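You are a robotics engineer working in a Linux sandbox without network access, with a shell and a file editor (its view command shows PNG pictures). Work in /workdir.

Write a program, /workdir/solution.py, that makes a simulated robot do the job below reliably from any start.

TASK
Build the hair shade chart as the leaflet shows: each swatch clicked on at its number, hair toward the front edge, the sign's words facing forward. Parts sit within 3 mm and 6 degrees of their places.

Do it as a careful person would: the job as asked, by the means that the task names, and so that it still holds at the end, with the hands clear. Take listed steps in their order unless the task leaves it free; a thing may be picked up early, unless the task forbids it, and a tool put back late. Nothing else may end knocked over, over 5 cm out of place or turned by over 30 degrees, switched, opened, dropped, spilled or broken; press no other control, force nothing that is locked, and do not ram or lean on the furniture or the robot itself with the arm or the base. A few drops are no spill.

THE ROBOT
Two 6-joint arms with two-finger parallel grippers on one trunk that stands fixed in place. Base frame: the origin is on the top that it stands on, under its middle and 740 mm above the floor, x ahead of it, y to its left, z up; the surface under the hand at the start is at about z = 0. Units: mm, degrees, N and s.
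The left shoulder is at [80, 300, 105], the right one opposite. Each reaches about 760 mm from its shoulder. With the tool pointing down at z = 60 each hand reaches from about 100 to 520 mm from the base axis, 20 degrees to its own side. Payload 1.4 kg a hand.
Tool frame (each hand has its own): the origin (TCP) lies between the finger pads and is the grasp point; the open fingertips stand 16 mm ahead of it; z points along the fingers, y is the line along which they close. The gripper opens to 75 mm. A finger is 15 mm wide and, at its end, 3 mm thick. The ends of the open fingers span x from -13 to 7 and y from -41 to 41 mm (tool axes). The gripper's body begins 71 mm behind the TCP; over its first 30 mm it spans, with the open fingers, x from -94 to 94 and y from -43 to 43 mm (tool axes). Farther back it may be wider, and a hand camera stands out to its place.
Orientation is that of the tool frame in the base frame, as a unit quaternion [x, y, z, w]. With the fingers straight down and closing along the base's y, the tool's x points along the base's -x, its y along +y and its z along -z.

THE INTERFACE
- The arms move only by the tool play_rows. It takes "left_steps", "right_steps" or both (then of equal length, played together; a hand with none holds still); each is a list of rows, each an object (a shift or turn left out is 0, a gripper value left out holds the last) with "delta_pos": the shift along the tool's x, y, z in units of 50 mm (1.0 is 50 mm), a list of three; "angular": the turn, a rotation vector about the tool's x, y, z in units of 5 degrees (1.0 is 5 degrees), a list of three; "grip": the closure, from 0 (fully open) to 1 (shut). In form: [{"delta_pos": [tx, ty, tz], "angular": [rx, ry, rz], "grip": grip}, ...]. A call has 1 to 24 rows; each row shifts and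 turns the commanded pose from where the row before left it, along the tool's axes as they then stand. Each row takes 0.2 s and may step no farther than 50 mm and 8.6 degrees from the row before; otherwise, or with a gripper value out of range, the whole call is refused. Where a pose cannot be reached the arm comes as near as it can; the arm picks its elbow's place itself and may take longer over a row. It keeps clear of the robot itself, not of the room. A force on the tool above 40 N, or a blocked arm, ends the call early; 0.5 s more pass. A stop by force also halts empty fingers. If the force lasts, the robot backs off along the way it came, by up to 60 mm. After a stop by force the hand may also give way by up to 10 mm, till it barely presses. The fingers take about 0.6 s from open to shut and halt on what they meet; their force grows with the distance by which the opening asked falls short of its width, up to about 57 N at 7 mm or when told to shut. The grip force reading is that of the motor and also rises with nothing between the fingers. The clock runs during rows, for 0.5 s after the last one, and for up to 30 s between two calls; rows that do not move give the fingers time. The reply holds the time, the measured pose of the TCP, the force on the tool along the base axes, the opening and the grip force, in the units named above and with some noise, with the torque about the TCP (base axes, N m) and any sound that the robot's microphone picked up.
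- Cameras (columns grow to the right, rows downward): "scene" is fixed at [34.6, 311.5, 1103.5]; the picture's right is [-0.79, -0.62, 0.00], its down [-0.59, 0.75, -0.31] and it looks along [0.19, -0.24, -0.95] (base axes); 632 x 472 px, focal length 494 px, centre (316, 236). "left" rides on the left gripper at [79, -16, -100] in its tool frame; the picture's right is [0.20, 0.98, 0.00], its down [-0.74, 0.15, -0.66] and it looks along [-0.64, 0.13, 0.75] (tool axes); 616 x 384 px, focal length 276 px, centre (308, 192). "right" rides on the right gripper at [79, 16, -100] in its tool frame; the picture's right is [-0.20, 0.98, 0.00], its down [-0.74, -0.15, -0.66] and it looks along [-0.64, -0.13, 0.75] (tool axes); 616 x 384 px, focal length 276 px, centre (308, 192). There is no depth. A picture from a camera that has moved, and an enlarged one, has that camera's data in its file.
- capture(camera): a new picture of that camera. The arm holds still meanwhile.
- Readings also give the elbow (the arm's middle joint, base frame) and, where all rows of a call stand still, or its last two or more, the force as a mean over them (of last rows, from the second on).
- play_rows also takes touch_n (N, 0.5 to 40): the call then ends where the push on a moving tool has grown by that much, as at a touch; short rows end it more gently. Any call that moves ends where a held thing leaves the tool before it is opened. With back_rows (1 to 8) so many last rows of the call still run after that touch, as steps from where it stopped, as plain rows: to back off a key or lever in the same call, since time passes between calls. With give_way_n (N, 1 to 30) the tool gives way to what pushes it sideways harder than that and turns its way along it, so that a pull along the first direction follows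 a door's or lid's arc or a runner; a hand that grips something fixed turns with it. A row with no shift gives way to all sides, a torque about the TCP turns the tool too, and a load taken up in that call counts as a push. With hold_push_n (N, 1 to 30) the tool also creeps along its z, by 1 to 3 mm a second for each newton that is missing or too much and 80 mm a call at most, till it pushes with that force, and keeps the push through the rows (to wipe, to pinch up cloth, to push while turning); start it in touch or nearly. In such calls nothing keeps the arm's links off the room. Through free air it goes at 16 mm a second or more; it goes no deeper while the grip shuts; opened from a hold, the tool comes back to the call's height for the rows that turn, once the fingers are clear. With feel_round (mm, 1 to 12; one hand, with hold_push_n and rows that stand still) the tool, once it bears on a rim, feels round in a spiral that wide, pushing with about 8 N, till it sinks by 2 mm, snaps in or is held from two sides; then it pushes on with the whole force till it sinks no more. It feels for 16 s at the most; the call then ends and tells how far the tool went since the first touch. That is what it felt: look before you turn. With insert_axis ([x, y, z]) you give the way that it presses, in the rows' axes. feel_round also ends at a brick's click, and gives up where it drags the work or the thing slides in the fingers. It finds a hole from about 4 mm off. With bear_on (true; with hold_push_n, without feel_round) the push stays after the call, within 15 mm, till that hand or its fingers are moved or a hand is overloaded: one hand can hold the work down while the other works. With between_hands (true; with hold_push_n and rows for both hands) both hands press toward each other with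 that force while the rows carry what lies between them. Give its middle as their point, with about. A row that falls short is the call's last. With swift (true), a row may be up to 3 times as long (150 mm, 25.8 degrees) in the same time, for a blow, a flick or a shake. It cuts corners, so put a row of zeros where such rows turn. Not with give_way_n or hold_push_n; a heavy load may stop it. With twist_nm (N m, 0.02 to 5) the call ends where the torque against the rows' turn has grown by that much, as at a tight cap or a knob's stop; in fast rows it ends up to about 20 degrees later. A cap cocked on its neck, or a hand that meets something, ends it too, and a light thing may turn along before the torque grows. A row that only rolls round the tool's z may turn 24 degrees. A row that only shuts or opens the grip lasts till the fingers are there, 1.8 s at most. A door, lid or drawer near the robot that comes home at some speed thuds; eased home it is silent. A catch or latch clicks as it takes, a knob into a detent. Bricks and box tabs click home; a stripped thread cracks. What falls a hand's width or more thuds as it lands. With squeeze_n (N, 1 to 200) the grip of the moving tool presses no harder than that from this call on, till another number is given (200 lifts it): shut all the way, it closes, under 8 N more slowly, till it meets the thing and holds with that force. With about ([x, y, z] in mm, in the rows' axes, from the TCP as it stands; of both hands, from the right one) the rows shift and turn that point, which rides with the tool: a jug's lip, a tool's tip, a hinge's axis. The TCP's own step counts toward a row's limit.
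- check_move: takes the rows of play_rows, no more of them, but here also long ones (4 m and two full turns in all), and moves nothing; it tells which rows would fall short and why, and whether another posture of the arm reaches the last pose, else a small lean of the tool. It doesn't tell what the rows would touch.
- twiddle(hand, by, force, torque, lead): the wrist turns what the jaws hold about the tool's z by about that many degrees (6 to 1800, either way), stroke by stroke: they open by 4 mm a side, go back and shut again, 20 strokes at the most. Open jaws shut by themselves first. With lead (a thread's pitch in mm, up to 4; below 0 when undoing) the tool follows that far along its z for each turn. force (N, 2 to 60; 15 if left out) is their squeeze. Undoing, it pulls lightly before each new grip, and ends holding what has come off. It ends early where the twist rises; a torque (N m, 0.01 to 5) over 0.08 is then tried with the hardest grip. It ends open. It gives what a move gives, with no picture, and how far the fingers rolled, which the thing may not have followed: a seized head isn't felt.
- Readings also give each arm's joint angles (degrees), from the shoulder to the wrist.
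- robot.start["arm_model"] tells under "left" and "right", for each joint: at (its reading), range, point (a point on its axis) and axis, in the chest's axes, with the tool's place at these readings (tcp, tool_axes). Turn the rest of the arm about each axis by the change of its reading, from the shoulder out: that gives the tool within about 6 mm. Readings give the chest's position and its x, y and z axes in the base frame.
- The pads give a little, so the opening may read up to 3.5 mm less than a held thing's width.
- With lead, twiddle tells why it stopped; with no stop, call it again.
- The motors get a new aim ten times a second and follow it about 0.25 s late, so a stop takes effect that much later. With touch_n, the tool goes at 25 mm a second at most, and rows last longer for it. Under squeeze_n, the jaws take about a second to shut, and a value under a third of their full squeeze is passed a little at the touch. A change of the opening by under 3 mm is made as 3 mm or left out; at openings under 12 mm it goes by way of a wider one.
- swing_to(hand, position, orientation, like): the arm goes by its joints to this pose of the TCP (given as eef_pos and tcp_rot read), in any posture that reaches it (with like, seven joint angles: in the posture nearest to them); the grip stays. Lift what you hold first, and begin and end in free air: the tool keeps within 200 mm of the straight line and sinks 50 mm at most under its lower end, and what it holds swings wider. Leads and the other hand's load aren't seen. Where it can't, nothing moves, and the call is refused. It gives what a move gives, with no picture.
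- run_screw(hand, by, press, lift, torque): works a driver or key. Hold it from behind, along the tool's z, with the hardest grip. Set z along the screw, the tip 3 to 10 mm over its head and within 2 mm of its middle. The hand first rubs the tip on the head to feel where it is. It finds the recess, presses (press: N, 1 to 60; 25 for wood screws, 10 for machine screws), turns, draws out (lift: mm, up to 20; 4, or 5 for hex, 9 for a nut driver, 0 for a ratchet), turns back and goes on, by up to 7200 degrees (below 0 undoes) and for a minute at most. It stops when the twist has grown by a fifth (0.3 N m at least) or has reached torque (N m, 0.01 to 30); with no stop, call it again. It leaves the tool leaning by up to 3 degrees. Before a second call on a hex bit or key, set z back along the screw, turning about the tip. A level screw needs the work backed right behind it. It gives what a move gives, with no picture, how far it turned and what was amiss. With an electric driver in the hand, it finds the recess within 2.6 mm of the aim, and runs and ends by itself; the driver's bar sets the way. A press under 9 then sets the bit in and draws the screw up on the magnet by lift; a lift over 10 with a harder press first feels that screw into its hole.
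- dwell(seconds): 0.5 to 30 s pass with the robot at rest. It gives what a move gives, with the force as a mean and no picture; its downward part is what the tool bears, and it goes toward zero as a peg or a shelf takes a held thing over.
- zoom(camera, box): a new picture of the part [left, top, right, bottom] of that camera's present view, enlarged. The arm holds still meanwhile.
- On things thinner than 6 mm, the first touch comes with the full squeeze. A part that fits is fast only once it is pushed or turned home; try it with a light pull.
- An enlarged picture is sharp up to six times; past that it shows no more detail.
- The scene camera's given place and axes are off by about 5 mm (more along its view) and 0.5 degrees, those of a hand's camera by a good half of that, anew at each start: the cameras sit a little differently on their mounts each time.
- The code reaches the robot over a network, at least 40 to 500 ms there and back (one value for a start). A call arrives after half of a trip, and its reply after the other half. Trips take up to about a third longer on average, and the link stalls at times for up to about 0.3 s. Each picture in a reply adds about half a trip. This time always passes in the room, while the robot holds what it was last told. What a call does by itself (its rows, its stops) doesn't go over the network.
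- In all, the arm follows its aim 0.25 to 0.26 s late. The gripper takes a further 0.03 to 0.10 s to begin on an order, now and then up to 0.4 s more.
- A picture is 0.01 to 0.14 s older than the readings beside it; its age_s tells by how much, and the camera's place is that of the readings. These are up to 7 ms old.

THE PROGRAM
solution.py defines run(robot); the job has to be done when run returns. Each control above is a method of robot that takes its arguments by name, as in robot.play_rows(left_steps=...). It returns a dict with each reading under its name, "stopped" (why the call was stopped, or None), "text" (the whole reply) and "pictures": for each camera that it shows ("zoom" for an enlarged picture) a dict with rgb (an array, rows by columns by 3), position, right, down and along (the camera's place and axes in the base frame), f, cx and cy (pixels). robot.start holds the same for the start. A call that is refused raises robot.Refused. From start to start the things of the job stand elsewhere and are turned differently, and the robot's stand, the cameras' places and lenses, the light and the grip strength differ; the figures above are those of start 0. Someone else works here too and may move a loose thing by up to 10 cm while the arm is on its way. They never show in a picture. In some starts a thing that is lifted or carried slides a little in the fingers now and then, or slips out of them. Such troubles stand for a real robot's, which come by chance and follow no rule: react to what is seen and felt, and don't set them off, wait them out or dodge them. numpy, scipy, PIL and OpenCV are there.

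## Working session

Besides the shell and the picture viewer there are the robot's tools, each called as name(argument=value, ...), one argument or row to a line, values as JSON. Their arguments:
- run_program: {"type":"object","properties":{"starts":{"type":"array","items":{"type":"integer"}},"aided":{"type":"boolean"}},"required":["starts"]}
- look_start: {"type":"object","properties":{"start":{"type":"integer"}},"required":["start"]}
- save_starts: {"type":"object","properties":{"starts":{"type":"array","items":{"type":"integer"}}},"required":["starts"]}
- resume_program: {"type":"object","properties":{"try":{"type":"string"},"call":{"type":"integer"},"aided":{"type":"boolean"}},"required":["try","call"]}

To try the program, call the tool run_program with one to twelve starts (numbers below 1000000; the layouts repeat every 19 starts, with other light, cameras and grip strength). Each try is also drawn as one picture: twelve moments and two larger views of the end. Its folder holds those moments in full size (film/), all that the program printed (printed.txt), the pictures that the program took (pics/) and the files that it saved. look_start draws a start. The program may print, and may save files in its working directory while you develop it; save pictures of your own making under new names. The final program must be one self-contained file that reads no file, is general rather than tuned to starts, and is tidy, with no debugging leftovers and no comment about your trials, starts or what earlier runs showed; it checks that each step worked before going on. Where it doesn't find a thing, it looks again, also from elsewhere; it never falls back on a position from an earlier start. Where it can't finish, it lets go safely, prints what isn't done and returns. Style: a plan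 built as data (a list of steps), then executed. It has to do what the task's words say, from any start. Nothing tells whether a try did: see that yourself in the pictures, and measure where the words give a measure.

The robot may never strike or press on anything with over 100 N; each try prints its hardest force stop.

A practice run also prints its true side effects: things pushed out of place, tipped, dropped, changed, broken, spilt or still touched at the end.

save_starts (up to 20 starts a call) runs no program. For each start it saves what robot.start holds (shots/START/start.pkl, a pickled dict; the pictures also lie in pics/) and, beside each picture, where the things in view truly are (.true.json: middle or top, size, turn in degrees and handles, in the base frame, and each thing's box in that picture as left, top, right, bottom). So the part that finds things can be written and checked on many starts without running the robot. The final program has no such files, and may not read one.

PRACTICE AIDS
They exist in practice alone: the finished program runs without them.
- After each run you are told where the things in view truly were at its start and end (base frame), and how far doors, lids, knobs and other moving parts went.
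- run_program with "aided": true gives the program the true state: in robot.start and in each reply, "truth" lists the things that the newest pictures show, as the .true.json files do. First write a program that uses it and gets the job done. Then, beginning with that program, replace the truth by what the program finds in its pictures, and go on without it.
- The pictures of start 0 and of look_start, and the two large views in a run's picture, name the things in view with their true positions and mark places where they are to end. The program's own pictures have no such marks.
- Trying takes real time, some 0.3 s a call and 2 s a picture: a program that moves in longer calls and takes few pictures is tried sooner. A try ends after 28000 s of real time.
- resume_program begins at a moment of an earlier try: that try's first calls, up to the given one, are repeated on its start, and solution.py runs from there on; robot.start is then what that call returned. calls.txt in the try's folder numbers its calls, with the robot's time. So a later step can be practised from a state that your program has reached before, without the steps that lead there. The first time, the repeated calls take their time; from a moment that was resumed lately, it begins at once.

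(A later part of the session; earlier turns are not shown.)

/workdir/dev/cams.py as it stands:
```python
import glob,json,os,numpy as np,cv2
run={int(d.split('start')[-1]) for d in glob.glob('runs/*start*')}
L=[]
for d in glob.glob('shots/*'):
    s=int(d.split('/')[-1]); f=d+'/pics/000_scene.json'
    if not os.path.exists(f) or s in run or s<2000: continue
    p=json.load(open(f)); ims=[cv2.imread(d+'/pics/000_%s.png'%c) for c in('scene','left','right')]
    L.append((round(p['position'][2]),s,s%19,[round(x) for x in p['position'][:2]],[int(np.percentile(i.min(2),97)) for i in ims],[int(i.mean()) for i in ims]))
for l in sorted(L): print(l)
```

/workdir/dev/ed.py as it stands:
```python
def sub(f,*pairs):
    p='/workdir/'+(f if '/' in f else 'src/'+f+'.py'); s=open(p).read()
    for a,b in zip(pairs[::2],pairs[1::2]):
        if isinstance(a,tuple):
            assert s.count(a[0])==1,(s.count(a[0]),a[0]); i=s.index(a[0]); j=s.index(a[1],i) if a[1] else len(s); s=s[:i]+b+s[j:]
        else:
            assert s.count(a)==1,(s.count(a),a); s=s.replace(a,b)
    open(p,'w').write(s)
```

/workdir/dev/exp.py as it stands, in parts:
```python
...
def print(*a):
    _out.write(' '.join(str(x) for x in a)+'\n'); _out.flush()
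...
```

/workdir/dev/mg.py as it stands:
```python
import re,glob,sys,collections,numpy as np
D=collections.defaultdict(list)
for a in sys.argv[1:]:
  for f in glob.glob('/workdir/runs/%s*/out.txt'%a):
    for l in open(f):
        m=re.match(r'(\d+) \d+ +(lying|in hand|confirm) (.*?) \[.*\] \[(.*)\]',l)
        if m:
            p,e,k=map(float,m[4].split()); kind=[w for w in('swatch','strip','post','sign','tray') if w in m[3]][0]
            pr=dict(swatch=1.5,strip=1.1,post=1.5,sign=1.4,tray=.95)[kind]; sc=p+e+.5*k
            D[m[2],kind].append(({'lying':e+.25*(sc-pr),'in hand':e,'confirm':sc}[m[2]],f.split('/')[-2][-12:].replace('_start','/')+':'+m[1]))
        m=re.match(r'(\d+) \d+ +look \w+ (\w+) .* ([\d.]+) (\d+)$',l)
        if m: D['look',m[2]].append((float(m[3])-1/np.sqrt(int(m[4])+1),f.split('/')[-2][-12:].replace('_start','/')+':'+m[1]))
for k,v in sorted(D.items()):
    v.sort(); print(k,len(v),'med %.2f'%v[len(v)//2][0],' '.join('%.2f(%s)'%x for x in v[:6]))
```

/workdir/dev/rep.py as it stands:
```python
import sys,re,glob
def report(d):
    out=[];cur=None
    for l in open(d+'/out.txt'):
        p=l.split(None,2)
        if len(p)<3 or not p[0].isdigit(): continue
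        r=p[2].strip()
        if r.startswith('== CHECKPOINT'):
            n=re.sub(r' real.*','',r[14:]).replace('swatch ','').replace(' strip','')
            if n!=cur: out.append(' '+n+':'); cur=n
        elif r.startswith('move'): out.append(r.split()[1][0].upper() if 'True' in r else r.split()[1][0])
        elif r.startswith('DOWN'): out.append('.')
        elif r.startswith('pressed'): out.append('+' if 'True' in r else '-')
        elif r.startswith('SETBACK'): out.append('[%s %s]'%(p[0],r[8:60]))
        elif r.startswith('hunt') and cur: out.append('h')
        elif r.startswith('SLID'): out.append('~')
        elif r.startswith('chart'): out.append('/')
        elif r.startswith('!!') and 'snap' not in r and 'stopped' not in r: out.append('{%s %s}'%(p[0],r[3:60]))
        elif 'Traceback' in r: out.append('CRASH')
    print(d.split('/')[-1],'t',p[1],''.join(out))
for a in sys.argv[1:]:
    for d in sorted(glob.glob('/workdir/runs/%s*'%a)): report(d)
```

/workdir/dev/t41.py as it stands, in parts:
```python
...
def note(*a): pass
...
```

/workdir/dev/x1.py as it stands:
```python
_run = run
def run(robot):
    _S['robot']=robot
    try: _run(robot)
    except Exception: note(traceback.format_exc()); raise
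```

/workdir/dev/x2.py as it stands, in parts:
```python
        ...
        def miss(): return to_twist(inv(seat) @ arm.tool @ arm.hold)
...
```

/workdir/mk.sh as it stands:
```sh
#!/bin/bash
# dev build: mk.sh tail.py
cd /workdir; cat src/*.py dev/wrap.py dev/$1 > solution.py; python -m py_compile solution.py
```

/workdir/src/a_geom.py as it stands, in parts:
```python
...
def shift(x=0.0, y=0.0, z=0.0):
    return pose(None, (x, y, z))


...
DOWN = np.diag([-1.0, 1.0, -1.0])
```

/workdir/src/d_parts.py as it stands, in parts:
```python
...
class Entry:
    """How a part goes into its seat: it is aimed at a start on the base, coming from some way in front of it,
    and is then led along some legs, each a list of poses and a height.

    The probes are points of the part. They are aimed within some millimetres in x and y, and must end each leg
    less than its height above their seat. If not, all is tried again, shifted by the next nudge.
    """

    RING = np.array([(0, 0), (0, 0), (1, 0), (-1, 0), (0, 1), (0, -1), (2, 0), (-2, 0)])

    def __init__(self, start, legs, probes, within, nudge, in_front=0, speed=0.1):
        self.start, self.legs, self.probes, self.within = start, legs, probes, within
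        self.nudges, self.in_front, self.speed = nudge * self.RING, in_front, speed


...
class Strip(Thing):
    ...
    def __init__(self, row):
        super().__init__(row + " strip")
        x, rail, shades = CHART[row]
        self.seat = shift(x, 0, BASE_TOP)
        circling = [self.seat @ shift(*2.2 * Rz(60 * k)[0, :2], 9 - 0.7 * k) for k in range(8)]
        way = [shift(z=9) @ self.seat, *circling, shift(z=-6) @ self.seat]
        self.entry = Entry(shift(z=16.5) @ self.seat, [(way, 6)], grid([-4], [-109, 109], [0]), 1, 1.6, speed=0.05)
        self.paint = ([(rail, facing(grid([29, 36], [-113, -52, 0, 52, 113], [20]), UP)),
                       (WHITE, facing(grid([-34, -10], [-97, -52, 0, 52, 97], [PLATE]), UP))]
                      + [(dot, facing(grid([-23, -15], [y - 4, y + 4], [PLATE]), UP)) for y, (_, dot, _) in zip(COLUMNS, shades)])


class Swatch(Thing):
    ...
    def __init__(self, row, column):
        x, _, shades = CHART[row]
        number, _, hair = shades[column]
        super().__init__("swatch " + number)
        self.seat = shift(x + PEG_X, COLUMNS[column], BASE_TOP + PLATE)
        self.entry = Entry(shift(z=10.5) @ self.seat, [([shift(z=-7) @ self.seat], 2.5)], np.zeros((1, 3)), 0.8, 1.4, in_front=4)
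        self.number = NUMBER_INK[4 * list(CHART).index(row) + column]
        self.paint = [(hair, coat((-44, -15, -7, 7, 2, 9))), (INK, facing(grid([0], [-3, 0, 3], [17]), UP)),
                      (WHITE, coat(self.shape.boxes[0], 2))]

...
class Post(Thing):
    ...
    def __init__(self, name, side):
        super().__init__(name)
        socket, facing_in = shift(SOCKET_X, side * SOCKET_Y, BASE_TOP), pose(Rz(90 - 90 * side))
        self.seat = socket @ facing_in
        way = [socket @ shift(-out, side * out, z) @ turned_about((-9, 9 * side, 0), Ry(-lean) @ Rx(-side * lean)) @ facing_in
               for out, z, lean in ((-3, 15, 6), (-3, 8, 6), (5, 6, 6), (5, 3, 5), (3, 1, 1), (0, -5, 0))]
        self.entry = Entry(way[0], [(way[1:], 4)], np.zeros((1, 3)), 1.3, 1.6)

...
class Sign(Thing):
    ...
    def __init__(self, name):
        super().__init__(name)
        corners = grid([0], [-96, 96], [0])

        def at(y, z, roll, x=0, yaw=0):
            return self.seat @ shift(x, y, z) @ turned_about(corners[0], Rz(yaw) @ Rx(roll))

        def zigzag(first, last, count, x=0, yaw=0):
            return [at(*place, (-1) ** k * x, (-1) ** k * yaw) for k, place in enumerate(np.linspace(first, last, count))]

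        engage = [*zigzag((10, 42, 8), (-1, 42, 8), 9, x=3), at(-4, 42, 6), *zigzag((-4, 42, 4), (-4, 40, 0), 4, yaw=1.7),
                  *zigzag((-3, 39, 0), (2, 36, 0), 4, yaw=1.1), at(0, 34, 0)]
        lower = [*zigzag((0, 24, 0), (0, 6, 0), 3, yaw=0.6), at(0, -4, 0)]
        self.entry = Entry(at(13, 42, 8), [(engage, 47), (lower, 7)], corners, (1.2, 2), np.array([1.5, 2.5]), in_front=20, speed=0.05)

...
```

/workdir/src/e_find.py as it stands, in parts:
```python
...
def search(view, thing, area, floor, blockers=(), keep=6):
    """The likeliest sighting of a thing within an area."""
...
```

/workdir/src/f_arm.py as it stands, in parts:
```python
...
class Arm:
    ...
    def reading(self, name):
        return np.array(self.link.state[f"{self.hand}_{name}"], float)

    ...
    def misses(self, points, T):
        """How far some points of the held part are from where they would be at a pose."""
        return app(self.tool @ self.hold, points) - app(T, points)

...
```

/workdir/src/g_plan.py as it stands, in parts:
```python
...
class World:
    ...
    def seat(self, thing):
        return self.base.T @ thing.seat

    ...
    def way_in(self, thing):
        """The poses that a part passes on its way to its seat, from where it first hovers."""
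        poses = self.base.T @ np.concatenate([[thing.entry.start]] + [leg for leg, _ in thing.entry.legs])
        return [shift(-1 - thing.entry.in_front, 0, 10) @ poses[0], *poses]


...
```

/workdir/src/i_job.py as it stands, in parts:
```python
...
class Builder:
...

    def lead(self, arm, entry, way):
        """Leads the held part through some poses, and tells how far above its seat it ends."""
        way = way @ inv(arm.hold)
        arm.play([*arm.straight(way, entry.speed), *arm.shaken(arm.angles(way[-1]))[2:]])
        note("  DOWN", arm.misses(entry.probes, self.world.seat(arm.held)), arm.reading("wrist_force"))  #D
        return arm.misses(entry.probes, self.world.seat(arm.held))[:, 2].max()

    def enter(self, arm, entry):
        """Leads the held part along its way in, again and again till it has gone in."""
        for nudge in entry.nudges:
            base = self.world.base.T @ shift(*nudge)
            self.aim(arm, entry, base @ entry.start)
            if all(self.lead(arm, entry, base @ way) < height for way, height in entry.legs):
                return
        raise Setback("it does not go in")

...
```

View /workdir/v/a.jpg

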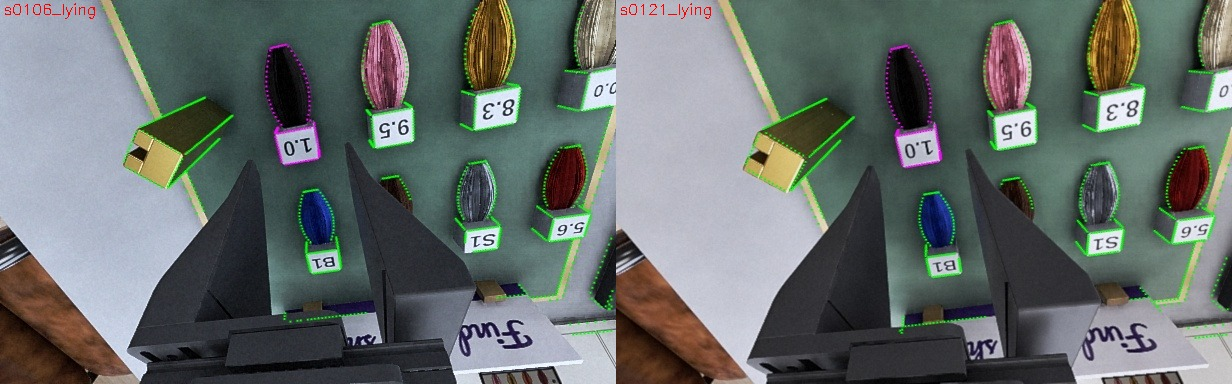

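```bash
cd /workdir && python - <<'E'
import glob,re,numpy as np
np.set_printoptions(precision=1,suppress=True,linewidth=200)
R={}
for f in sorted(glob.glob('runs/03[1-9]*/out.txt')+glob.glob('runs/04*/out.txt')):
    D=[]
    for l in open(f):
        if 'CHECKPOINT' in l: D=[]
        if '  DOWN' in l: D.append(np.array([float(x) for x in re.findall(r'-?\d+\.?\d*',l.split('DOWN')[1])])[:-3].reshape(-1,3))
        if 'RESULT' in l:
            k=re.search('strip|swatch|post|sign',l).group(0); res=np.array([float(x) for x in re.findall(r'-?\d+\.?\d*',l.split('[')[1])])
            R.setdefault(k,[]).append((f[5:-8],l.split()[0],D,res))
for f,n,D,res in R['sign']: print(f.ljust(16),len(D),D[-2].ravel(),D[-1].ravel(),res[:3])
for k in('strip','swatch','post'):
    X=sorted(R[k],key=lambda r:-np.abs(r[2][-1][:,:2]).max()); print(k,len(X))
    for f,n,D,res in X[:7]: print('  ',f,n,D[-1].ravel(),res)
E
```

```text
031_start137     2 [-0.7  0.4 36.4 -0.2  0.4 36. ] [ 0.8  0.9 -0.6  0.2  0.9  0.1] [ 1.8  0.4 -0.4]
031_start142     2 [ 2.1  0.7 34.   2.   0.7 34.5] [ 1.6  2.8 -0.3  1.3  2.8  1.8] [ 2.2  0.1 -0.2]
031_start143     2 [-0.1 -0.5 33.5 -0.4 -0.5 32.6] [ 0.   0.5 -0.1 -0.1  0.5  1. ] [ 2.   1.3 -0.1]
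031_start150     2 [-0.   0.6 32.6 -0.3  0.6 32.5] [1.4 1.  0.6 1.6 1.  1.8] [ 2.3  1.4 -0.1]
031_start151     2 [ 0.  -0.3 30.8  0.5 -0.3 30.2] [ 0.4  1.3 -1.8  0.1  1.2 -1. ] [ 1.8  0.9 -0.3]
031_start440044  2 [ 0.3  1.1 35.9  0.   1.1 36.3] [ 1.2  1.1 -1.3  0.1  1.2  0.1] [ 1.8  0.5 -0.3]
032_start153     2 [ 0.2  0.3 31.3  0.8  0.4 31.1] [ 0.   2.2 -0.9 -0.3  2.1  1.2] [ 2.6  0.3 -0.9]
032_start154     2 [ 1.4 -0.  33.1  1.1 -0.  32.4] [ 0.9  1.1 -1.1  1.   1.1 -0.1] [ 1.8  0.6 -0.3]
032_start157     2 [ 0.5 -1.1 35.1  0.2 -1.1 35.6] [ 1.7  1.1 -1.3  1.3  1.1  0.8] [ 2.1  0.7 -0.3]
032_start159     2 [ 0.3  0.5 31.9  0.2  0.5 31.3] [ 0.1  1.9 -0.3  0.3  1.9  0.6] [ 1.5  1.  -0.4]
032_start160     2 [-0.1  0.7 33.3 -0.8  0.8 34.1] [ 1.   3.6  0.2 -0.3  3.7  3.2] [ 2.   1.1 -0.2]
032_start166     2 [ 1.3  1.1 32.5  1.2  1.1 32.6] [ 0.5  4.  -0.5 -0.4  4.   2.4] [2.3 1.2 0. ]
033_start319963  2 [-0.2  0.5 32.4  0.1  0.5 32.3] [ 1.2  1.1 -0.9  1.5  1.1  0.3] [ 2.   0.9 -0.2]
033_start448335  2 [ 0.3  0.2 33.   0.   0.2 33.2] [ 0.6  2.7 -4.3  0.1  2.7 -2.5] [ 0.7  1.1 -0.2]
033_start777518  2 [-0.  -1.  32.7 -0.5 -1.  32.1] [ 0.6  0.8  0.7 -0.1  0.8  1.5] [ 0.3  0.  -0. ]
033_start861643  2 [ 0.1 -1.3 32.2  0.7 -1.3 31.2] [ 1.1  1.2 -0.5  0.8  1.1  1.4] [ 1.7  1.1 -0.1]
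033_start923204  2 [ 0.2  0.9 31.2  0.2  0.9 30.7] [ 0.1  1.2 -1.8 -0.5  1.2 -0.6] [ 0.7  0.7 -0.2]
034_start375417  2 [ 0.1 -0.4 32.3  0.1 -0.4 31.8] [ 0.1 -0.4  0.1 -0.7 -0.4  0.8] [-0.2  0.4 -0. ]
034_start555628  2 [-0.1 -0.1 33.1 -0.1 -0.1 33.3] [ 0.6  2.  -1.4 -0.5  1.9  0.5] [ 2.   0.5 -0.4]
034_start615200  2 [-0.1 -0.2 35.5 -0.2 -0.2 35.3] [ 0.2  2.5 -1.6 -0.4  2.5  0. ] [ 2.2  0.5 -0.4]
034_start885291  2 [ 0.2  1.1 34.4  0.8  1.1 34.3] [-0.5  1.1 -0.2 -0.2  1.1  0.5] [ 1.5  0.8 -0.3]
034_start925553  2 [-0.1  0.6 33.2 -0.9  0.6 32.7] [ 0.6  0.8  0.  -0.3  0.8  0.5] [ 2.3  0.3 -0.4]
034_start926039  2 [ 2.1  1.1 36.   1.6  1.1 37.3] [ 1.4  1.5 -0.4  1.   1.5  1.2] [ 2.7  0.9 -0.2]
035_start241451  2 [ 0.3 -0.2 34.7 -0.2 -0.2 34.7] [ 1.   1.5 -1.7  0.5  1.5 -0. ] [ 2.1  0.5 -0.4]
035_start30016   2 [-0.7  0.  35.7 -0.4  0.1 34.6] [0.4 1.4 0.5 0.5 1.4 0.8] [ 0.7 -0.6  0. ]
035_start383411  2 [ 0.5  0.7 32.7  0.5  0.7 33. ] [ 1.2  3.  -1.3  0.8  3.   0.7] [ 2.2  0.7 -0.3]
035_start408954  2 [-0.4  0.7 34.1 -0.7  0.7 34.2] [ 0.5  1.2 -0.3  1.   1.2  1. ] [ 1.4  0.3 -0.2]
035_start943297  2 [ 0.3  0.3 33.3  0.2  0.3 33.8] [ 0.  -0.6  1.4 -0.5 -0.6  0.9] [ 2.3  0.1 -0.2]
035_start995931  2 [ 0.6 -0.  36.1  1.2 -0.1 35.7] [ 1.   0.5 -1.   1.3  0.5 -0. ] [ 1.6  0.4 -0.3]
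036_start116857  2 [-1.2  0.7 30.5 -1.5  0.7 31.1] [ 1.2  2.1 -1.8  0.6  2.1  0.9] [ 0.9  1.  -0.3]
036_start19503   2 [ 0.9  1.7 33.1  0.5  1.7 32.9] [ 0.5  1.6 -1.   0.6  1.6  0.2] [ 1.5  0.9 -0.1]
036_start373220  2 [-0.2  0.2 31.8  0.3  0.2 30.8] [-0.   1.2 -1.4 -0.1  1.2 -0.9] [ 1.6  0.6 -0.4]
036_start428279  2 [-0.7 -1.1 31.2  0.1 -1.1 29.8] [ 0.2  1.1 -0.   0.6  1.1  1. ] [ 0.3  0.  -0. ]
036_start44956   2 [-0.6  0.8 31.   0.3  0.8 31.1] [ 0.4  2.9 -1.6  0.2  2.9  0.8] [ 1.   1.2 -0. ]
036_start91676   2 [ 1.4  0.5 36.9  0.2  0.5 37.9] [1.9 3.3 0.2 0.8 3.2 2.6] [ 1.9  1.5 -0.2]
037_start238730  2 [ 0.4 -0.8 31.2 -0.2 -0.7 30.6] [-0.3  1.9 -0.9 -1.1  2.   1. ] [ 1.6  0.8 -0.2]
037_start327367  2 [-0.4  0.5 34.4 -0.2  0.4 34.6] [ 0.2 -1.4  3.2 -0.1 -1.4  2. ] [ 0.4 -0.   0. ]
037_start354469  2 [-0.6  0.8 33.2 -0.7  0.8 33.2] [-0.4  1.  -1.3 -0.8  1.   0.3] [ 0.9  0.7 -0.3]
037_start644739  2 [ 0.3  1.3 34.1 -0.3  1.3 34.6] [ 1.7  3.1 -0.5  0.7  3.1  2.9] [ 1.4  0.1 -0.1]
037_start799723  2 [ 0.6  0.5 32.8 -0.   0.5 32.6] [ 1.3  1.1 -1.1  1.7  1.   0. ] [ 2.4  0.6 -0.2]
037_start928536  2 [-0.2  0.5 34.4 -0.3  0.5 34.1] [ 0.9  4.4  2.1 -0.5  4.3  5.6] [ 1.6  1.3 -0.1]
040_start107500  2 [ 0.   0.8 32.5  0.1  0.8 32.7] [ 0.8  0.7 -1.1  0.8  0.7  0.2] [ 2.1  0.1 -0.1]
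040_start450861  2 [-0.2  0.6 33.3 -0.5  0.6 33.6] [ 0.5  2.2 -0.7 -0.1  2.2  1. ] [ 2.4  0.7 -0.2]
040_start458841  2 [-0.3 -0.2 33.9 -1.1 -0.2 33.6] [ 0.4  1.  -1.  -0.5  1.   0.1] [ 1.4  1.  -0.2]
040_start513238  2 [-0.5  0.2 30.1 -0.3  0.2 30.1] [ 0.5  1.3 -0.1  0.3  1.3  1.2] [ 2.2  0.9 -0.3]
040_start70448   2 [-0.7  1.2 34.7 -0.7  1.2 35. ] [-0.4  1.2 -2.6 -1.   1.2 -1.7] [0.2 0.  0. ]
040_start760482  2 [-0.2  0.4 31.4 -0.1  0.3 30.9] [ 1.2  2.1 -0.9  0.8  2.1  1. ] [ 2.2  0.2 -0.6]
041_start121059  2 [ 0.1  0.4 32.   0.4  0.4 31.8] [ 1.8  3.1 -1.5  1.4  3.1  0.9] [ 2.   0.7 -0.7]
041_start263354  2 [ 1.2  2.1 36.1  1.1  2.1 37. ] [ 0.8  3.7 -2.   0.8  3.6  0.1] [ 1.1  0.8 -0.1]
041_start513238  2 [ 1.1 -0.1 35.9  0.9 -0.1 36.2] [ 0.3  1.4 -0.1 -0.2  1.4  1. ] [ 1.5  0.8 -0.3]
041_start638572  2 [-2.8  5.3 37.2 -5.8  5.1 40.1] [-4.2  9.5 -2.3 -9.4  9.   2.1] [-6.7 -0.3 -1.5]
041_start638572  2 [ 0.5 -0.  30.7  0.7 -0.  30.4] [ 2.3 -1.4  0.7  2.4 -1.4 -1.7] [ 1.9 -1.1 -0.1]
041_start732762  2 [ 0.4  1.1 34.8 -0.1  1.1 35.1] [ 1.4  2.3 -0.8  0.2  2.4  0.8] [ 2.1  0.9 -0.2]
041_start770077  2 [-0.3  0.4 34.6 -0.8  0.4 35.1] [ 0.3 -1.4  3.   0.2 -1.4  0.8] [ 0.5 -0.   0. ]
strip 159
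   033_start448335 187 [-0.4  1.   0.2 -1.6  1.  -0.8] [-0.7  0.1 -0.5 -0.2  0.1 -0.1]
   035_start943297 55 [ 1.6  0.2  0.5  0.7  0.3 -0.5] [ 0.3 -0.6 -0.2 -0.4 -0.1 -0.1]
   031_start151 116 [-0.1  0.4 -0.4 -1.6  0.4 -0.3] [-0.1  2.9  1.7  0.3 -0.2  0.1]
   036_start19503 100 [-1.3  1.5 -0.9 -0.7  1.5 -0.2] [-1.2  1.2 -0.6  0.1  2.2 -0.1]
   031_start142 56 [-1.4  0.2 -1.  -1.1  0.2 -0.6] [-1.4  0.3 -0.9 -0.2  0.1  0.1]
   032_start160 64 [-0.6 -1.3 -1.3  0.  -1.4 -2.9] [ 0.1 -1.1 -1.4 -0.6 -0.1 -0.3]
   031_start151 72 [ 1.4  0.   0.4  0.6  0.  -0.9] [ 0.8  0.6  0.8  0.1  0.2 -0. ]
swatch 636
   037_start928536 196 [-3.7  0.6  1.9] [-1.4  0.4  1.   0.5  1.5 -0.9]
   033_start448335 474 [-2.3 -0.8 -0.2] [-0.  -0.1 -0.2 -0.2 -0.1  0.8]
   034_start375417 269 [-2.2  1.2  1.4] [-0.3  0.   1.6 -0.2 -2.2 -1.6]
   041_start638572 340 [ 2.  -0.3  0.8] [-0.2 -0.7  1.8 -0.5 -3.4 -0.4]
   036_start91676 315 [ 2.  -1.1  0.9] [ 0.1 -0.4  1.5 -1.9 -2.2 -3. ]
   031_start143 228 [-0.9  2.   1.8] [ 0.2  0.5  1.8  0.6 -2.9  0.3]
   040_start70448 254 [-1.9  1.1  0.5] [-0.1  0.2  1.8 -0.3 -1.7 -1.1]
post 110
   034_start925553 481 [ 34.4  20.5 -18.7] [-30.2  -7.2 -16.   -0.   -0.    0.7]
   031_start137 489 [ 0.4  3.7 -2.3] [ 0.2 -0.   0.1 -0.8  0.4 -0.9]
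   041_start263354 477 [ 3.7 -0.1 -1.4] [ 0.3 -0.1 -0.6 -0.4  0.3  1.1]
   037_start238730 477 [ 3.1 -1.9 -1.2] [-0.5 -1.  -0.  -0.3  0.7 -0.9]
   036_start19503 503 [ 0.6 -2.4 -0.5] [ 0.9 -4.8 -0.8 -1.5 -0.7 -1.1]
   033_start925553 1600 [ 2.3 -0.1  2.1] [-0.2 -0.4 -1.2 -0.6 -0.8  1. ]
   037_start644739 491 [ 1.   2.2 -2. ] [-1.3 -0.7  0.2 -0.6  0.9  0.3]
```

```bash
cd /workdir && cat > /tmp/e.py <<'E'
exec(open('/workdir/dev/ed.py').read())
sub('d_parts','''    and is then led along some legs, each a list of poses and a height.

    The probes are points of the part. They are aimed within some millimetres in x and y, and must end each leg
    less than its height above their seat. If not, all is tried again, shifted by the next nudge.
''','''    and is then led along some legs, each a list of poses, a leeway and a height.

    The probes are points of the part. They are aimed within some millimetres in x and y, and must end each leg less than
    its leeway beside their seat and less than its height above it. If not, all is tried again, shifted by the next nudge.
''','[(way, 6)]','[(way, 6, 6)]','[([shift(z=-7) @ self.seat], 2.5)]','[([shift(z=-7) @ self.seat], 6, 2.5)]','[(way[1:], 4)]','[(way[1:], 9, 4)]',
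'''[(engage, 47), (lower, 7)], corners, (1.2, 2), np.array([1.5, 2.5]), in_front=20, speed=0.05)''','''[(engage, 4, 47), (lower, 6.5, 7)], corners, (1.2, 2), np.array([1.5, 2.5]),
                           in_front=20, speed=0.05)''')
sub('i_job','''    def lead(self, arm, entry, way):
        """Leads the held part through some poses, and tells how far above its seat it ends."""
''','''    def lead(self, arm, entry, way, leeway, height):
        """Leads the held part through some poses, and tells whether it ends near enough to its seat."""
''','''        note("  DOWN", arm.misses(entry.probes, self.world.seat(arm.held)), arm.reading("wrist_force"))  #D
        return arm.misses(entry.probes, self.world.seat(arm.held))[:, 2].max()
''','''        miss = arm.misses(entry.probes, self.world.seat(arm.held))
        note("  DOWN", miss, arm.reading("wrist_force"))  #D
        return np.abs(miss[:, :2]).max() < leeway and miss[:, 2].max() < height
''','''self.lead(arm, entry, base @ way) < height for way, height in entry.legs''','''self.lead(arm, entry, base @ way, *bounds) for way, *bounds in entry.legs''')
sub('g_plan','[leg for leg, _ in thing.entry.legs]','[way for way, *_ in thing.entry.legs]')
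E
python /tmp/e.py; grep -n "legs" src/*.py dev/rep.py dev/mg.py | cut -c1-150; sed -n 545,575p runs/041_start513238/out.txt | cut -c1-170; python dev/cams.py | head -32
```

```text
src/d_parts.py:67:    and is then led along some legs, each a list of poses, a leeway and a height.
src/d_parts.py:75:    def __init__(self, start, legs, probes, within, nudge, in_front=0, speed=0.1):
src/d_parts.py:76:        self.start, self.legs, self.probes, self.within = start, legs, probes, within
src/g_plan.py:53:        poses = self.base.T @ np.concatenate([[thing.entry.start]] + [way for way, *_ in thing.entry.legs])
src/i_job.py:185:            if all(self.lead(arm, entry, base @ way, *bounds) for way, *bounds in entry.legs):
436 896  move left 2.15 False  [326. 332. 5.9] -40 0 grip [ 0. 0.71 -0.71] [ 0. 0. 54.]
440 907   look left False [-0.05 1.06 -0.07 0.23 -0.33 0.18] sigma [2.14 2.16 1.76 0.47 0.47 0.45] 0.67 1590
440 907   lying left post [ 1.18 0.46 0.13 -1.46 0.25 -1.17] [0.79 0.76 0.63]
441 912    settle [-0.35 0.41 -0.89 -0.14 -0.05 0.19] [ 0.03 0.15 -0.05 0.02 0.08 0.17] [0. 0. 0. 0. 0. 0.]
442 913   width 17.4
445 919   look left False [ 0.61 1.01 0.98 0.34 -0.21 0.2 ] sigma [2.86 3.02 2.22 0.65 0.66 0.64] 0.74 730
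445 919   in hand left post [ 0.17 0.46 -0.09 -0.01 -0.07 0.01] [0.12 0.27 0.35]
445 919   slid? left post [ 0.77 -1.12 2.29 -0.07 7.23 -0.23] [0.18 0.64 0.35]
445 919   SLID
448 925 == CHECKPOINT left post real 1414 cpu 239 rss 507
448 925  move left 0.47 True  [492.44 155.57 16. ] 0 0 grip [ 0. -0.13 -0.99] [ 0. 0. 54.]
451 932   look left False [ 0.57 -2.51 0.35 -0.71 0.21 -0.37] sigma [2.26 2.2 1.88 0.5 0.5 0.5 ] 0.7 454
451 932   lying left post [ 3.16 2.87 -0.26 -0.06 -0.27 0.26] [0.95 0.81 0.69]
452 936    settle [-0.29 -0.12 1.04 -0.22 0.19 -0.26] [-0.01 -0.33 0.12 -0.08 -0.07 -0.24] [ 0.01 0.05 -0.02 0.01 0.03 0.06]
453 937   width 17.4
456 941   look left True [ 1.49 -0.18 0.69 -0.23 -0.18 0.29] sigma [1.9 1.91 1.62 0.43 0.44 0.42] 0.71 888
456 941   in hand left post [ 0.14 0.36 -0.6 -0.04 -0.1 0.01] [0.49 0.81 0.7 ]
456 941   slid? left post [ 0.68 0.23 -1.35 -0.1 -0.32 -0.04] [0.49 0.8 0.7 ]
457 945    settle [-1.2 1.21 1.78 -0.42 -0.34 -0.06] [-0.02 -0.2 -0.02 -0.25 -0.28 0.02] [ 0.01 -0.1 0.03 -0.02 0. -0.03]
458 945   look left True [-0.2 -0.35 0.04 -0.05 -0.17 0.03] sigma [1.31 1.23 1.28 0.35 0.38 0.33] 0.69 851
458 945   in hand left post [-0.13 0.23 -0.26 -0.19 -0.05 -0.03] [0.48 0.77 0.7 ]
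458 945   slid? left post [ 0.08 0.16 -0.56 -0.24 -0.15 -0.07] [0.48 0.77 0.7 ]
458 945   aim [[-1.72 0.56 -2.69]]
459 948    settle [-0.48 1.1 2.16 -0.31 -0.26 0.17] [-0.09 -0.18 -0.12 -0.03 -0.22 0.15] [ 0. -0.17 0.02 -0.11 -0.1 -0.02]
459 948   aim [[-1.17 0.25 -2.38]]
460 954   DOWN [[-0.1 -0.28 -0.45]] [-0.1 0.8 1.3]
463 957   look left True [-0.84 -0.3 -0.05 -0.15 -0.33 -0.08] sigma [1.61 1.61 1.48 0.39 0.41 0.39] 0.74 961
463 957   lying left post [-0.2 -0.79 0.37 -1.29 0.15 0.66] [0.74 0.81 0.66]
463 957   RESULT left post [-0.29 -1.58 0.38 -1.29 0.15 0.66]
463 957 == CHECKPOINT right post real 1461 cpu 242 rss 507
463 957  move right 3.63 False  [ 308.5 -141.69 15. ] -60 90 grip [0.99 0. 0.13] [ 0. 0. 54.]
(993, 643564, 15, [-74, 471], [240, 233, 235], [139, 123, 118])
(1072, 259418, 11, [74, 360], [252, 200, 210], [156, 113, 104])
(1083, 346483, 18, [45, 268], [240, 229, 213], [153, 127, 108])
(1086, 612153, 11, [-5, 243], [248, 212, 237], [138, 114, 122])
(1090, 979898, 11, [61, 294], [238, 202, 191], [144, 108, 98])
(1109, 308463, 17, [96, 265], [224, 206, 191], [143, 108, 100])
(1109, 653298, 2, [75, 332], [248, 221, 222], [160, 125, 119])
(1112, 880088, 8, [-18, 265], [233, 215, 234], [138, 124, 117])
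(1113, 529966, 18, [74, 39], [236, 198, 203], [132, 111, 107])
(1114, 955309, 8, [90, 344], [235, 212, 215], [146, 117, 111])
(1115, 394144, 8, [-9, 265], [221, 214, 212], [133, 118, 107])
(1115, 660066, 6, [46, 287], [243, 241, 221], [148, 129, 115])
(1116, 399872, 17, [64, 206], [254, 238, 213], [152, 137, 109])
(1120, 10010, 16, [8, 294], [250, 206, 191], [138, 110, 98])
(1120, 497029, 8, [3, 254], [245, 210, 214], [139, 113, 112])
(1123, 385195, 8, [60, 295], [239, 223, 244], [144, 125, 127])
(1128, 2002, 7, [23, 98], [231, 194, 209], [126, 106, 109])
(1128, 123456, 13, [61, 88], [252, 245, 208], [134, 139, 104])
(1128, 990099, 9, [0, 128], [179, 210, 211], [101, 114, 115])
(1131, 7007, 15, [25, 176], [235, 207, 201], [128, 112, 110])
(1132, 9009, 3, [24, 135], [225, 247, 242], [128, 128, 124])
(1139, 513096, 1, [62, 237], [254, 229, 231], [146, 119, 121])
(1142, 5005, 8, [86, 239], [232, 195, 215], [136, 105, 104])
(1144, 323813, 15, [30, 89], [236, 227, 224], [134, 126, 116])
(1148, 89467, 15, [64, 118], [243, 243, 219], [133, 135, 111])
(1150, 277681, 15, [46, 43], [248, 247, 226], [134, 133, 115])
(1171, 374234, 10, [-26, 218], [242, 242, 255], [137, 130, 146])
(1401, 154127, 18, [-132, 286], [225, 229, 204], [130, 127, 105])
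(1432, 954789, 1, [-195, 129], [243, 221, 216], [148, 112, 115])
(1436, 801985, 14, [-207, 204], [254, 223, 226], [152, 123, 119])
(1437, 792159, 11, [-117, -56], [243, 202, 204], [149, 109, 105])
(1445, 3003, 1, [-148, 240], [242, 216, 215], [133, 111, 115])
```

```bash
cd /workdir && ./mk.sh x1.py && cp -r src keep/src_042 && df -h /workdir | tail -1
```

```text
/dev/vda        252G   22G   60G  27% /
```

run_program(
  starts=[770077,643564,308463,653298,792159,990099],
)

```text
start 770077: the program ran to its end; ended at 1186 s after 551 calls; force stops 0; side effects: none; picture: runs/042_start770077/film.png
truly, at the start (base frame, mm): chart base middle [348.0, 92.0, 15.0], turned -91.0 degrees; sign post middle [331.0, -414.0, 9.0], turned -77.0 degrees; sign post middle [314.0, -337.0, 41.0], turned 12.0 degrees; chart sign middle [470.0, -240.0, 37.0], turned -90.0 degrees; fashion shade strip middle [335.0, 380.0, 16.0], turned -90.0 degrees; natural shade strip middle [227.0, 380.0, 16.0], turned -90.0 degrees; warm shade strip middle [443.0, 380.0, 16.0], turned -90.0 degrees; hair swatch middle [299.0, -291.0, 14.0], turned -90.0 degrees; hair swatch middle [385.0, -238.0, 14.0], turned -90.0 degrees; hair swatch middle [213.0, -185.0, 14.0], turned -90.0 degrees; hair swatch middle [299.0, -132.0, 14.0], turned -90.0 degrees; hair swatch middle [379.0, -129.0, 14.0], turned -2.0 degrees; hair swatch middle [221.0, -302.0, 14.0], turned 12.0 degrees; hair swatch middle [299.0, -185.0, 14.0], turned -90.0 degrees; hair swatch middle [287.0, -230.0, 14.0], turned -104.0 degrees; hair swatch middle [213.0, -238.0, 14.0], turned -90.0 degrees
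truly, at the end (base frame, mm): chart base middle [348.0, 92.0, 15.0], turned -91.0 degrees; sign post middle [474.0, -11.0, 51.0], turned 89.0 degrees; sign post middle [478.0, 189.0, 51.0], turned -91.0 degrees; chart sign middle [476.0, 88.0, 63.0], turned -91.0 degrees; fashion shade strip middle [244.0, 93.0, 26.0], turned -91.0 degrees; natural shade strip middle [412.0, 90.0, 26.0], turned -91.0 degrees; warm shade strip middle [328.0, 92.0, 26.0], turned -91.0 degrees; hair swatch middle [407.0, 168.0, 29.0], turned -91.0 degrees; hair swatch middle [406.0, 116.0, 29.0], turned -90.0 degrees; hair swatch middle [405.0, 65.0, 29.0], turned -92.0 degrees; hair swatch middle [404.0, 12.0, 29.0], turned -90.0 degrees; hair swatch middle [322.0, 170.0, 29.0], turned -91.0 degrees; hair swatch middle [321.0, 118.0, 29.0], turned -91.0 degrees; hair swatch middle [320.0, 66.0, 29.0], turned -91.0 degrees; hair swatch middle [319.0, 14.0, 29.0], turned -91.0 degrees; hair swatch middle [239.0, 171.0, 29.0], turned -91.0 degrees
Setback: it is not where it seemed to be
The shade chart is built.

start 643564: the program ran to its end; ended at 1666 s after 647 calls; force stops 0; side effects: none; picture: runs/042_start643564/film.png
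truly, at the start (base frame, mm): chart base middle [338.0, 38.0, 15.0], turned -88.0 degrees; sign post middle [447.0, -464.0, 35.0], turned 31.0 degrees; sign post middle [331.0, -453.0, 35.0], turned 34.0 degrees; chart sign middle [470.0, -290.0, 37.0], turned -90.0 degrees; fashion shade strip middle [335.0, 330.0, 16.0], turned -90.0 degrees; natural shade strip middle [227.0, 330.0, 16.0], turned -90.0 degrees; warm shade strip middle [473.0, 369.0, 16.0], turned 75.0 degrees; hair swatch middle [305.0, -362.0, 14.0], turned 49.0 degrees; hair swatch middle [385.0, -288.0, 14.0], turned -90.0 degrees; hair swatch middle [213.0, -235.0, 14.0], turned -90.0 degrees; hair swatch middle [299.0, -182.0, 14.0], turned -90.0 degrees; hair swatch middle [385.0, -182.0, 14.0], turned -90.0 degrees; hair swatch middle [213.0, -341.0, 14.0], turned -90.0 degrees; hair swatch middle [299.0, -235.0, 14.0], turned -90.0 degrees; hair swatch middle [299.0, -288.0, 14.0], turned -90.0 degrees; hair swatch middle [203.0, -290.0, 14.0], turned -102.0 degrees
truly, at the end (base frame, mm): chart base middle [338.0, 38.0, 15.0], turned -88.0 degrees; sign post middle [463.0, 141.0, 51.0], turned -87.0 degrees; sign post middle [468.0, -59.0, 51.0], turned 92.0 degrees; chart sign middle [466.0, 40.0, 63.0], turned -89.0 degrees; fashion shade strip middle [233.0, 36.0, 26.0], turned -88.0 degrees; natural shade strip middle [402.0, 40.0, 26.0], turned -89.0 degrees; warm shade strip middle [317.0, 37.0, 26.0], turned -89.0 degrees; hair swatch middle [392.0, 118.0, 29.0], turned -88.0 degrees; hair swatch middle [394.0, 66.0, 29.0], turned -89.0 degrees; hair swatch middle [395.0, 13.0, 29.0], turned -87.0 degrees; hair swatch middle [396.0, -39.0, 29.0], turned -88.0 degrees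; hair swatch middle [308.0, 115.0, 29.0], turned -89.0 degrees; hair swatch middle [310.0, 63.0, 29.0], turned -88.0 degrees; hair swatch middle [311.0, 11.0, 29.0], turned -88.0 degrees; hair swatch middle [312.0, -41.0, 29.0], turned -89.0 degrees; hair swatch middle [224.0, 113.0, 29.0], turned -88.0 degrees
Setback: stopped in row 8 (left hand): the held thing left the tool; the commanded pose is now the measured one
Setback: stopped in row 5 (right hand): the held thing left the tool; the commanded pose is now the measured one
Setback: it does not go in
The shade chart is built.

start 308463: the program ran to its end; ended at 1788 s after 755 calls; force stops 0; side effects: none; picture: runs/042_start308463/film.png
truly, at the start (base frame, mm): chart base middle [339.0, 67.0, 15.0], turned -94.0 degrees; sign post middle [530.0, -294.0, 9.0], turned -1.0 degrees; sign post middle [375.0, -428.0, 9.0], turned -104.0 degrees; chart sign middle [470.0, -240.0, 37.0], turned -90.0 degrees; fashion shade strip middle [335.0, 380.0, 16.0], turned -90.0 degrees; natural shade strip middle [227.0, 380.0, 16.0], turned -90.0 degrees; warm shade strip middle [443.0, 380.0, 16.0], turned -90.0 degrees; hair swatch middle [299.0, -291.0, 14.0], turned -90.0 degrees; hair swatch middle [385.0, -238.0, 14.0], turned -90.0 degrees; hair swatch middle [213.0, -185.0, 14.0], turned -90.0 degrees; hair swatch middle [299.0, -132.0, 14.0], turned -90.0 degrees; hair swatch middle [385.0, -132.0, 14.0], turned -90.0 degrees; hair swatch middle [213.0, -291.0, 14.0], turned -90.0 degrees; hair swatch middle [299.0, -185.0, 14.0], turned -90.0 degrees; hair swatch middle [297.0, -242.0, 14.0], turned 71.0 degrees; hair swatch middle [213.0, -238.0, 14.0], turned -90.0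 degrees
truly, at the end (base frame, mm): chart base middle [339.0, 67.0, 15.0], turned -94.0 degrees; sign post middle [473.0, 158.0, 51.0], turned -94.0 degrees; sign post middle [460.0, -42.0, 51.0], turned 86.0 degrees; chart sign middle [467.0, 59.0, 63.0], turned -94.0 degrees; fashion shade strip middle [235.0, 73.0, 26.0], turned -94.0 degrees; natural shade strip middle [403.0, 63.0, 26.0], turned -94.0 degrees; warm shade strip middle [319.0, 68.0, 26.0], turned -94.0 degrees; hair swatch middle [401.0, 141.0, 29.0], turned -94.0 degrees; hair swatch middle [397.0, 90.0, 29.0], turned -95.0 degrees; hair swatch middle [394.0, 37.0, 29.0], turned -93.0 degrees; hair swatch middle [391.0, -15.0, 29.0], turned -94.0 degrees; hair swatch middle [317.0, 147.0, 29.0], turned -95.0 degrees; hair swatch middle [314.0, 95.0, 29.0], turned -95.0 degrees; hair swatch middle [328.0, -91.0, 8.0], turned -96.0 degrees; hair swatch middle [307.0, -9.0, 29.0], turned -95.0 degrees; hair swatch middle [233.0, 151.0, 29.0], turned -93.0 degrees
Setback: stopped in row 7 (right hand): the held thing left the tool; the commanded pose is now the measured one
Setback: no hand can take it
Setback: no hand can take it
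Setback: no hand can take it
Setback: no hand can take it
Setback: stopped in row 4 (right hand): the held thing left the tool; the commanded pose is now the measured one
Setback: no hand can take it
Setback: no hand can take it
Setback: no hand can take it
Setback: no hand can take it
Setback: no hand can take it
Not done: swatch 8.3

start 653298: the program ran to its end; ended at 1088 s after 521 calls; force stops 0; side effects: none; picture: runs/042_start653298/film.png
truly, at the start (base frame, mm): chart base middle [330.0, 70.0, 15.0], turned -90.0 degrees; sign post middle [539.0, -335.0, 9.0], turned -57.0 degrees; sign post middle [330.0, -373.0, 41.0], turned 97.0 degrees; chart sign middle [470.0, -240.0, 37.0], turned -90.0 degrees; fashion shade strip middle [332.0, 336.0, 16.0], turned 95.0 degrees; natural shade strip middle [227.0, 380.0, 16.0], turned -90.0 degrees; warm shade strip middle [443.0, 380.0, 16.0], turned -90.0 degrees; hair swatch middle [299.0, -291.0, 14.0], turned -90.0 degrees; hair swatch middle [385.0, -238.0, 14.0], turned -90.0 degrees; hair swatch middle [213.0, -185.0, 14.0], turned -90.0 degrees; hair swatch middle [299.0, -132.0, 14.0], turned -90.0 degrees; hair swatch middle [385.0, -132.0, 14.0], turned -90.0 degrees; hair swatch middle [213.0, -291.0, 14.0], turned -90.0 degrees; hair swatch middle [299.0, -185.0, 14.0], turned -90.0 degrees; hair swatch middle [299.0, -238.0, 14.0], turned -90.0 degrees; hair swatch middle [213.0, -238.0, 14.0], turned -90.0 degrees
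truly, at the end (base frame, mm): chart base middle [330.0, 70.0, 15.0], turned -90.0 degrees; sign post middle [458.0, -30.0, 51.0], turned 90.0 degrees; sign post middle [458.0, 170.0, 51.0], turned -90.0 degrees; chart sign middle [459.0, 69.0, 63.0], turned -90.0 degrees; fashion shade strip middle [226.0, 70.0, 26.0], turned -90.0 degrees; natural shade strip middle [394.0, 70.0, 26.0], turned -90.0 degrees; warm shade strip middle [310.0, 70.0, 26.0], turned -90.0 degrees; hair swatch middle [387.0, 148.0, 29.0], turned -90.0 degrees; hair swatch middle [387.0, 97.0, 29.0], turned -92.0 degrees; hair swatch middle [387.0, 44.0, 29.0], turned -90.0 degrees; hair swatch middle [387.0, -8.0, 29.0], turned -91.0 degrees; hair swatch middle [303.0, 148.0, 29.0], turned -91.0 degrees; hair swatch middle [303.0, 96.0, 29.0], turned -90.0 degrees; hair swatch middle [303.0, 44.0, 29.0], turned -90.0 degrees; hair swatch middle [303.0, -8.0, 29.0], turned -91.0 degrees; hair swatch middle [219.0, 148.0, 29.0], turned -90.0 degrees
The shade chart is built.

start 792159: the program ran to its end; ended at 1807 s after 755 calls; force stops 0; side effects: none; picture: runs/042_start792159/film.png
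truly, at the start (base frame, mm): chart base middle [337.0, 48.0, 15.0], turned -88.0 degrees; sign post middle [229.0, -407.0, 35.0], turned -68.0 degrees; sign post middle [427.0, -363.0, 41.0], turned 7.0 degrees; chart sign middle [470.0, -240.0, 37.0], turned -90.0 degrees; fashion shade strip middle [335.0, 380.0, 16.0], turned -90.0 degrees; natural shade strip middle [227.0, 380.0, 16.0], turned -90.0 degrees; warm shade strip middle [443.0, 380.0, 16.0], turned -90.0 degrees; hair swatch middle [299.0, -291.0, 14.0], turned -90.0 degrees; hair swatch middle [385.0, -238.0, 14.0], turned -90.0 degrees; hair swatch middle [213.0, -185.0, 14.0], turned -90.0 degrees; hair swatch middle [299.0, -132.0, 14.0], turned -90.0 degrees; hair swatch middle [385.0, -132.0, 14.0], turned -90.0 degrees; hair swatch middle [217.0, -295.0, 14.0], turned -10.0 degrees; hair swatch middle [299.0, -185.0, 14.0], turned -90.0 degrees; hair swatch middle [299.0, -238.0, 14.0], turned -90.0 degrees; hair swatch middle [213.0, -238.0, 14.0], turned -90.0 degrees
truly, at the end (base frame, mm): chart base middle [337.0, 48.0, 15.0], turned -88.0 degrees; sign post middle [468.0, -48.0, 51.0], turned 92.0 degrees; sign post middle [461.0, 152.0, 51.0], turned -88.0 degrees; chart sign middle [465.0, 51.0, 63.0], turned -88.0 degrees; fashion shade strip middle [233.0, 44.0, 26.0], turned -88.0 degrees; natural shade strip middle [401.0, 50.0, 26.0], turned -88.0 degrees; warm shade strip middle [317.0, 47.0, 26.0], turned -88.0 degrees; hair swatch middle [391.0, 128.0, 29.0], turned -88.0 degrees; hair swatch middle [393.0, 76.0, 29.0], turned -88.0 degrees; hair swatch middle [395.0, 24.0, 29.0], turned -88.0 degrees; hair swatch middle [397.0, -28.0, 29.0], turned -89.0 degrees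; hair swatch middle [307.0, 126.0, 29.0], turned -91.0 degrees; hair swatch middle [309.0, 73.0, 29.0], turned -88.0 degrees; hair swatch middle [311.0, 20.0, 29.0], turned -87.0 degrees; hair swatch middle [312.0, -31.0, 29.0], turned -88.0 degrees; hair swatch middle [223.0, 122.0, 29.0], turned -89.0 degrees
Setback: it does not go in
Setback: it is not where it seemed to be
Setback: stopped in row 7 (right hand): the held thing left the tool; the commanded pose is now the measured one
Setback: it does not go in
The shade chart is built.

start 990099: the program ran to its end; ended at 1335 s after 602 calls; force stops 0; side effects: none; picture: runs/042_start990099/film.png
truly, at the start (base frame, mm): chart base middle [295.0, 102.0, 15.0], turned -91.0 degrees; sign post middle [392.0, -221.0, 41.0], turned 139.0 degrees; chart sign middle [420.0, -190.0, 37.0], turned -90.0 degrees; fashion shade strip middle [285.0, 430.0, 16.0], turned -90.0 degrees; natural shade strip middle [177.0, 430.0, 16.0], turned -90.0 degrees; warm shade strip middle [393.0, 430.0, 16.0], turned -90.0 degrees; hair swatch middle [240.0, -263.0, 14.0], turned -44.0 degrees; hair swatch middle [335.0, -188.0, 14.0], turned -90.0 degrees; hair swatch middle [163.0, -135.0, 14.0], turned -90.0 degrees; hair swatch middle [249.0, -82.0, 14.0], turned -90.0 degrees; hair swatch middle [343.0, -83.0, 14.0], turned -127.0 degrees; hair swatch middle [166.0, -242.0, 14.0], turned 67.0 degrees; hair swatch middle [249.0, -135.0, 14.0], turned -90.0 degrees; hair swatch middle [249.0, -188.0, 14.0], turned -90.0 degrees; hair swatch middle [163.0, -188.0, 14.0], turned -90.0 degrees; hair swatch middle [335.0, -241.0, 14.0], turned -90.0 degrees
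truly, at the end (base frame, mm): chart base middle [295.0, 102.0, 15.0], turned -91.0 degrees; sign post middle [420.0, -2.0, 51.0], turned 89.0 degrees; sign post middle [425.0, 198.0, 51.0], turned -91.0 degrees; chart sign middle [423.0, 97.0, 63.0], turned -91.0 degrees; fashion shade strip middle [191.0, 104.0, 26.0], turned -91.0 degrees; natural shade strip middle [359.0, 100.0, 26.0], turned -91.0 degrees; warm shade strip middle [274.0, 102.0, 26.0], turned -91.0 degrees; hair swatch middle [354.0, 178.0, 29.0], turned -91.0 degrees; hair swatch middle [352.0, 126.0, 29.0], turned -91.0 degrees; hair swatch middle [351.0, 73.0, 29.0], turned -90.0 degrees; hair swatch middle [350.0, 21.0, 29.0], turned -89.0 degrees; hair swatch middle [269.0, 180.0, 29.0], turned -91.0 degrees; hair swatch middle [268.0, 128.0, 29.0], turned -91.0 degrees; hair swatch middle [267.0, 76.0, 29.0], turned -93.0 degrees; hair swatch middle [265.0, 24.0, 29.0], turned -92.0 degrees; hair swatch middle [185.0, 182.0, 29.0], turned -91.0 degrees
Setback: stopped in row 7 (left hand): the held thing left the tool; the commanded pose is now the measured one
Setback: stopped in row 13 (right hand): the held thing left the tool; the commanded pose is now the measured one
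The shade chart is built.
```

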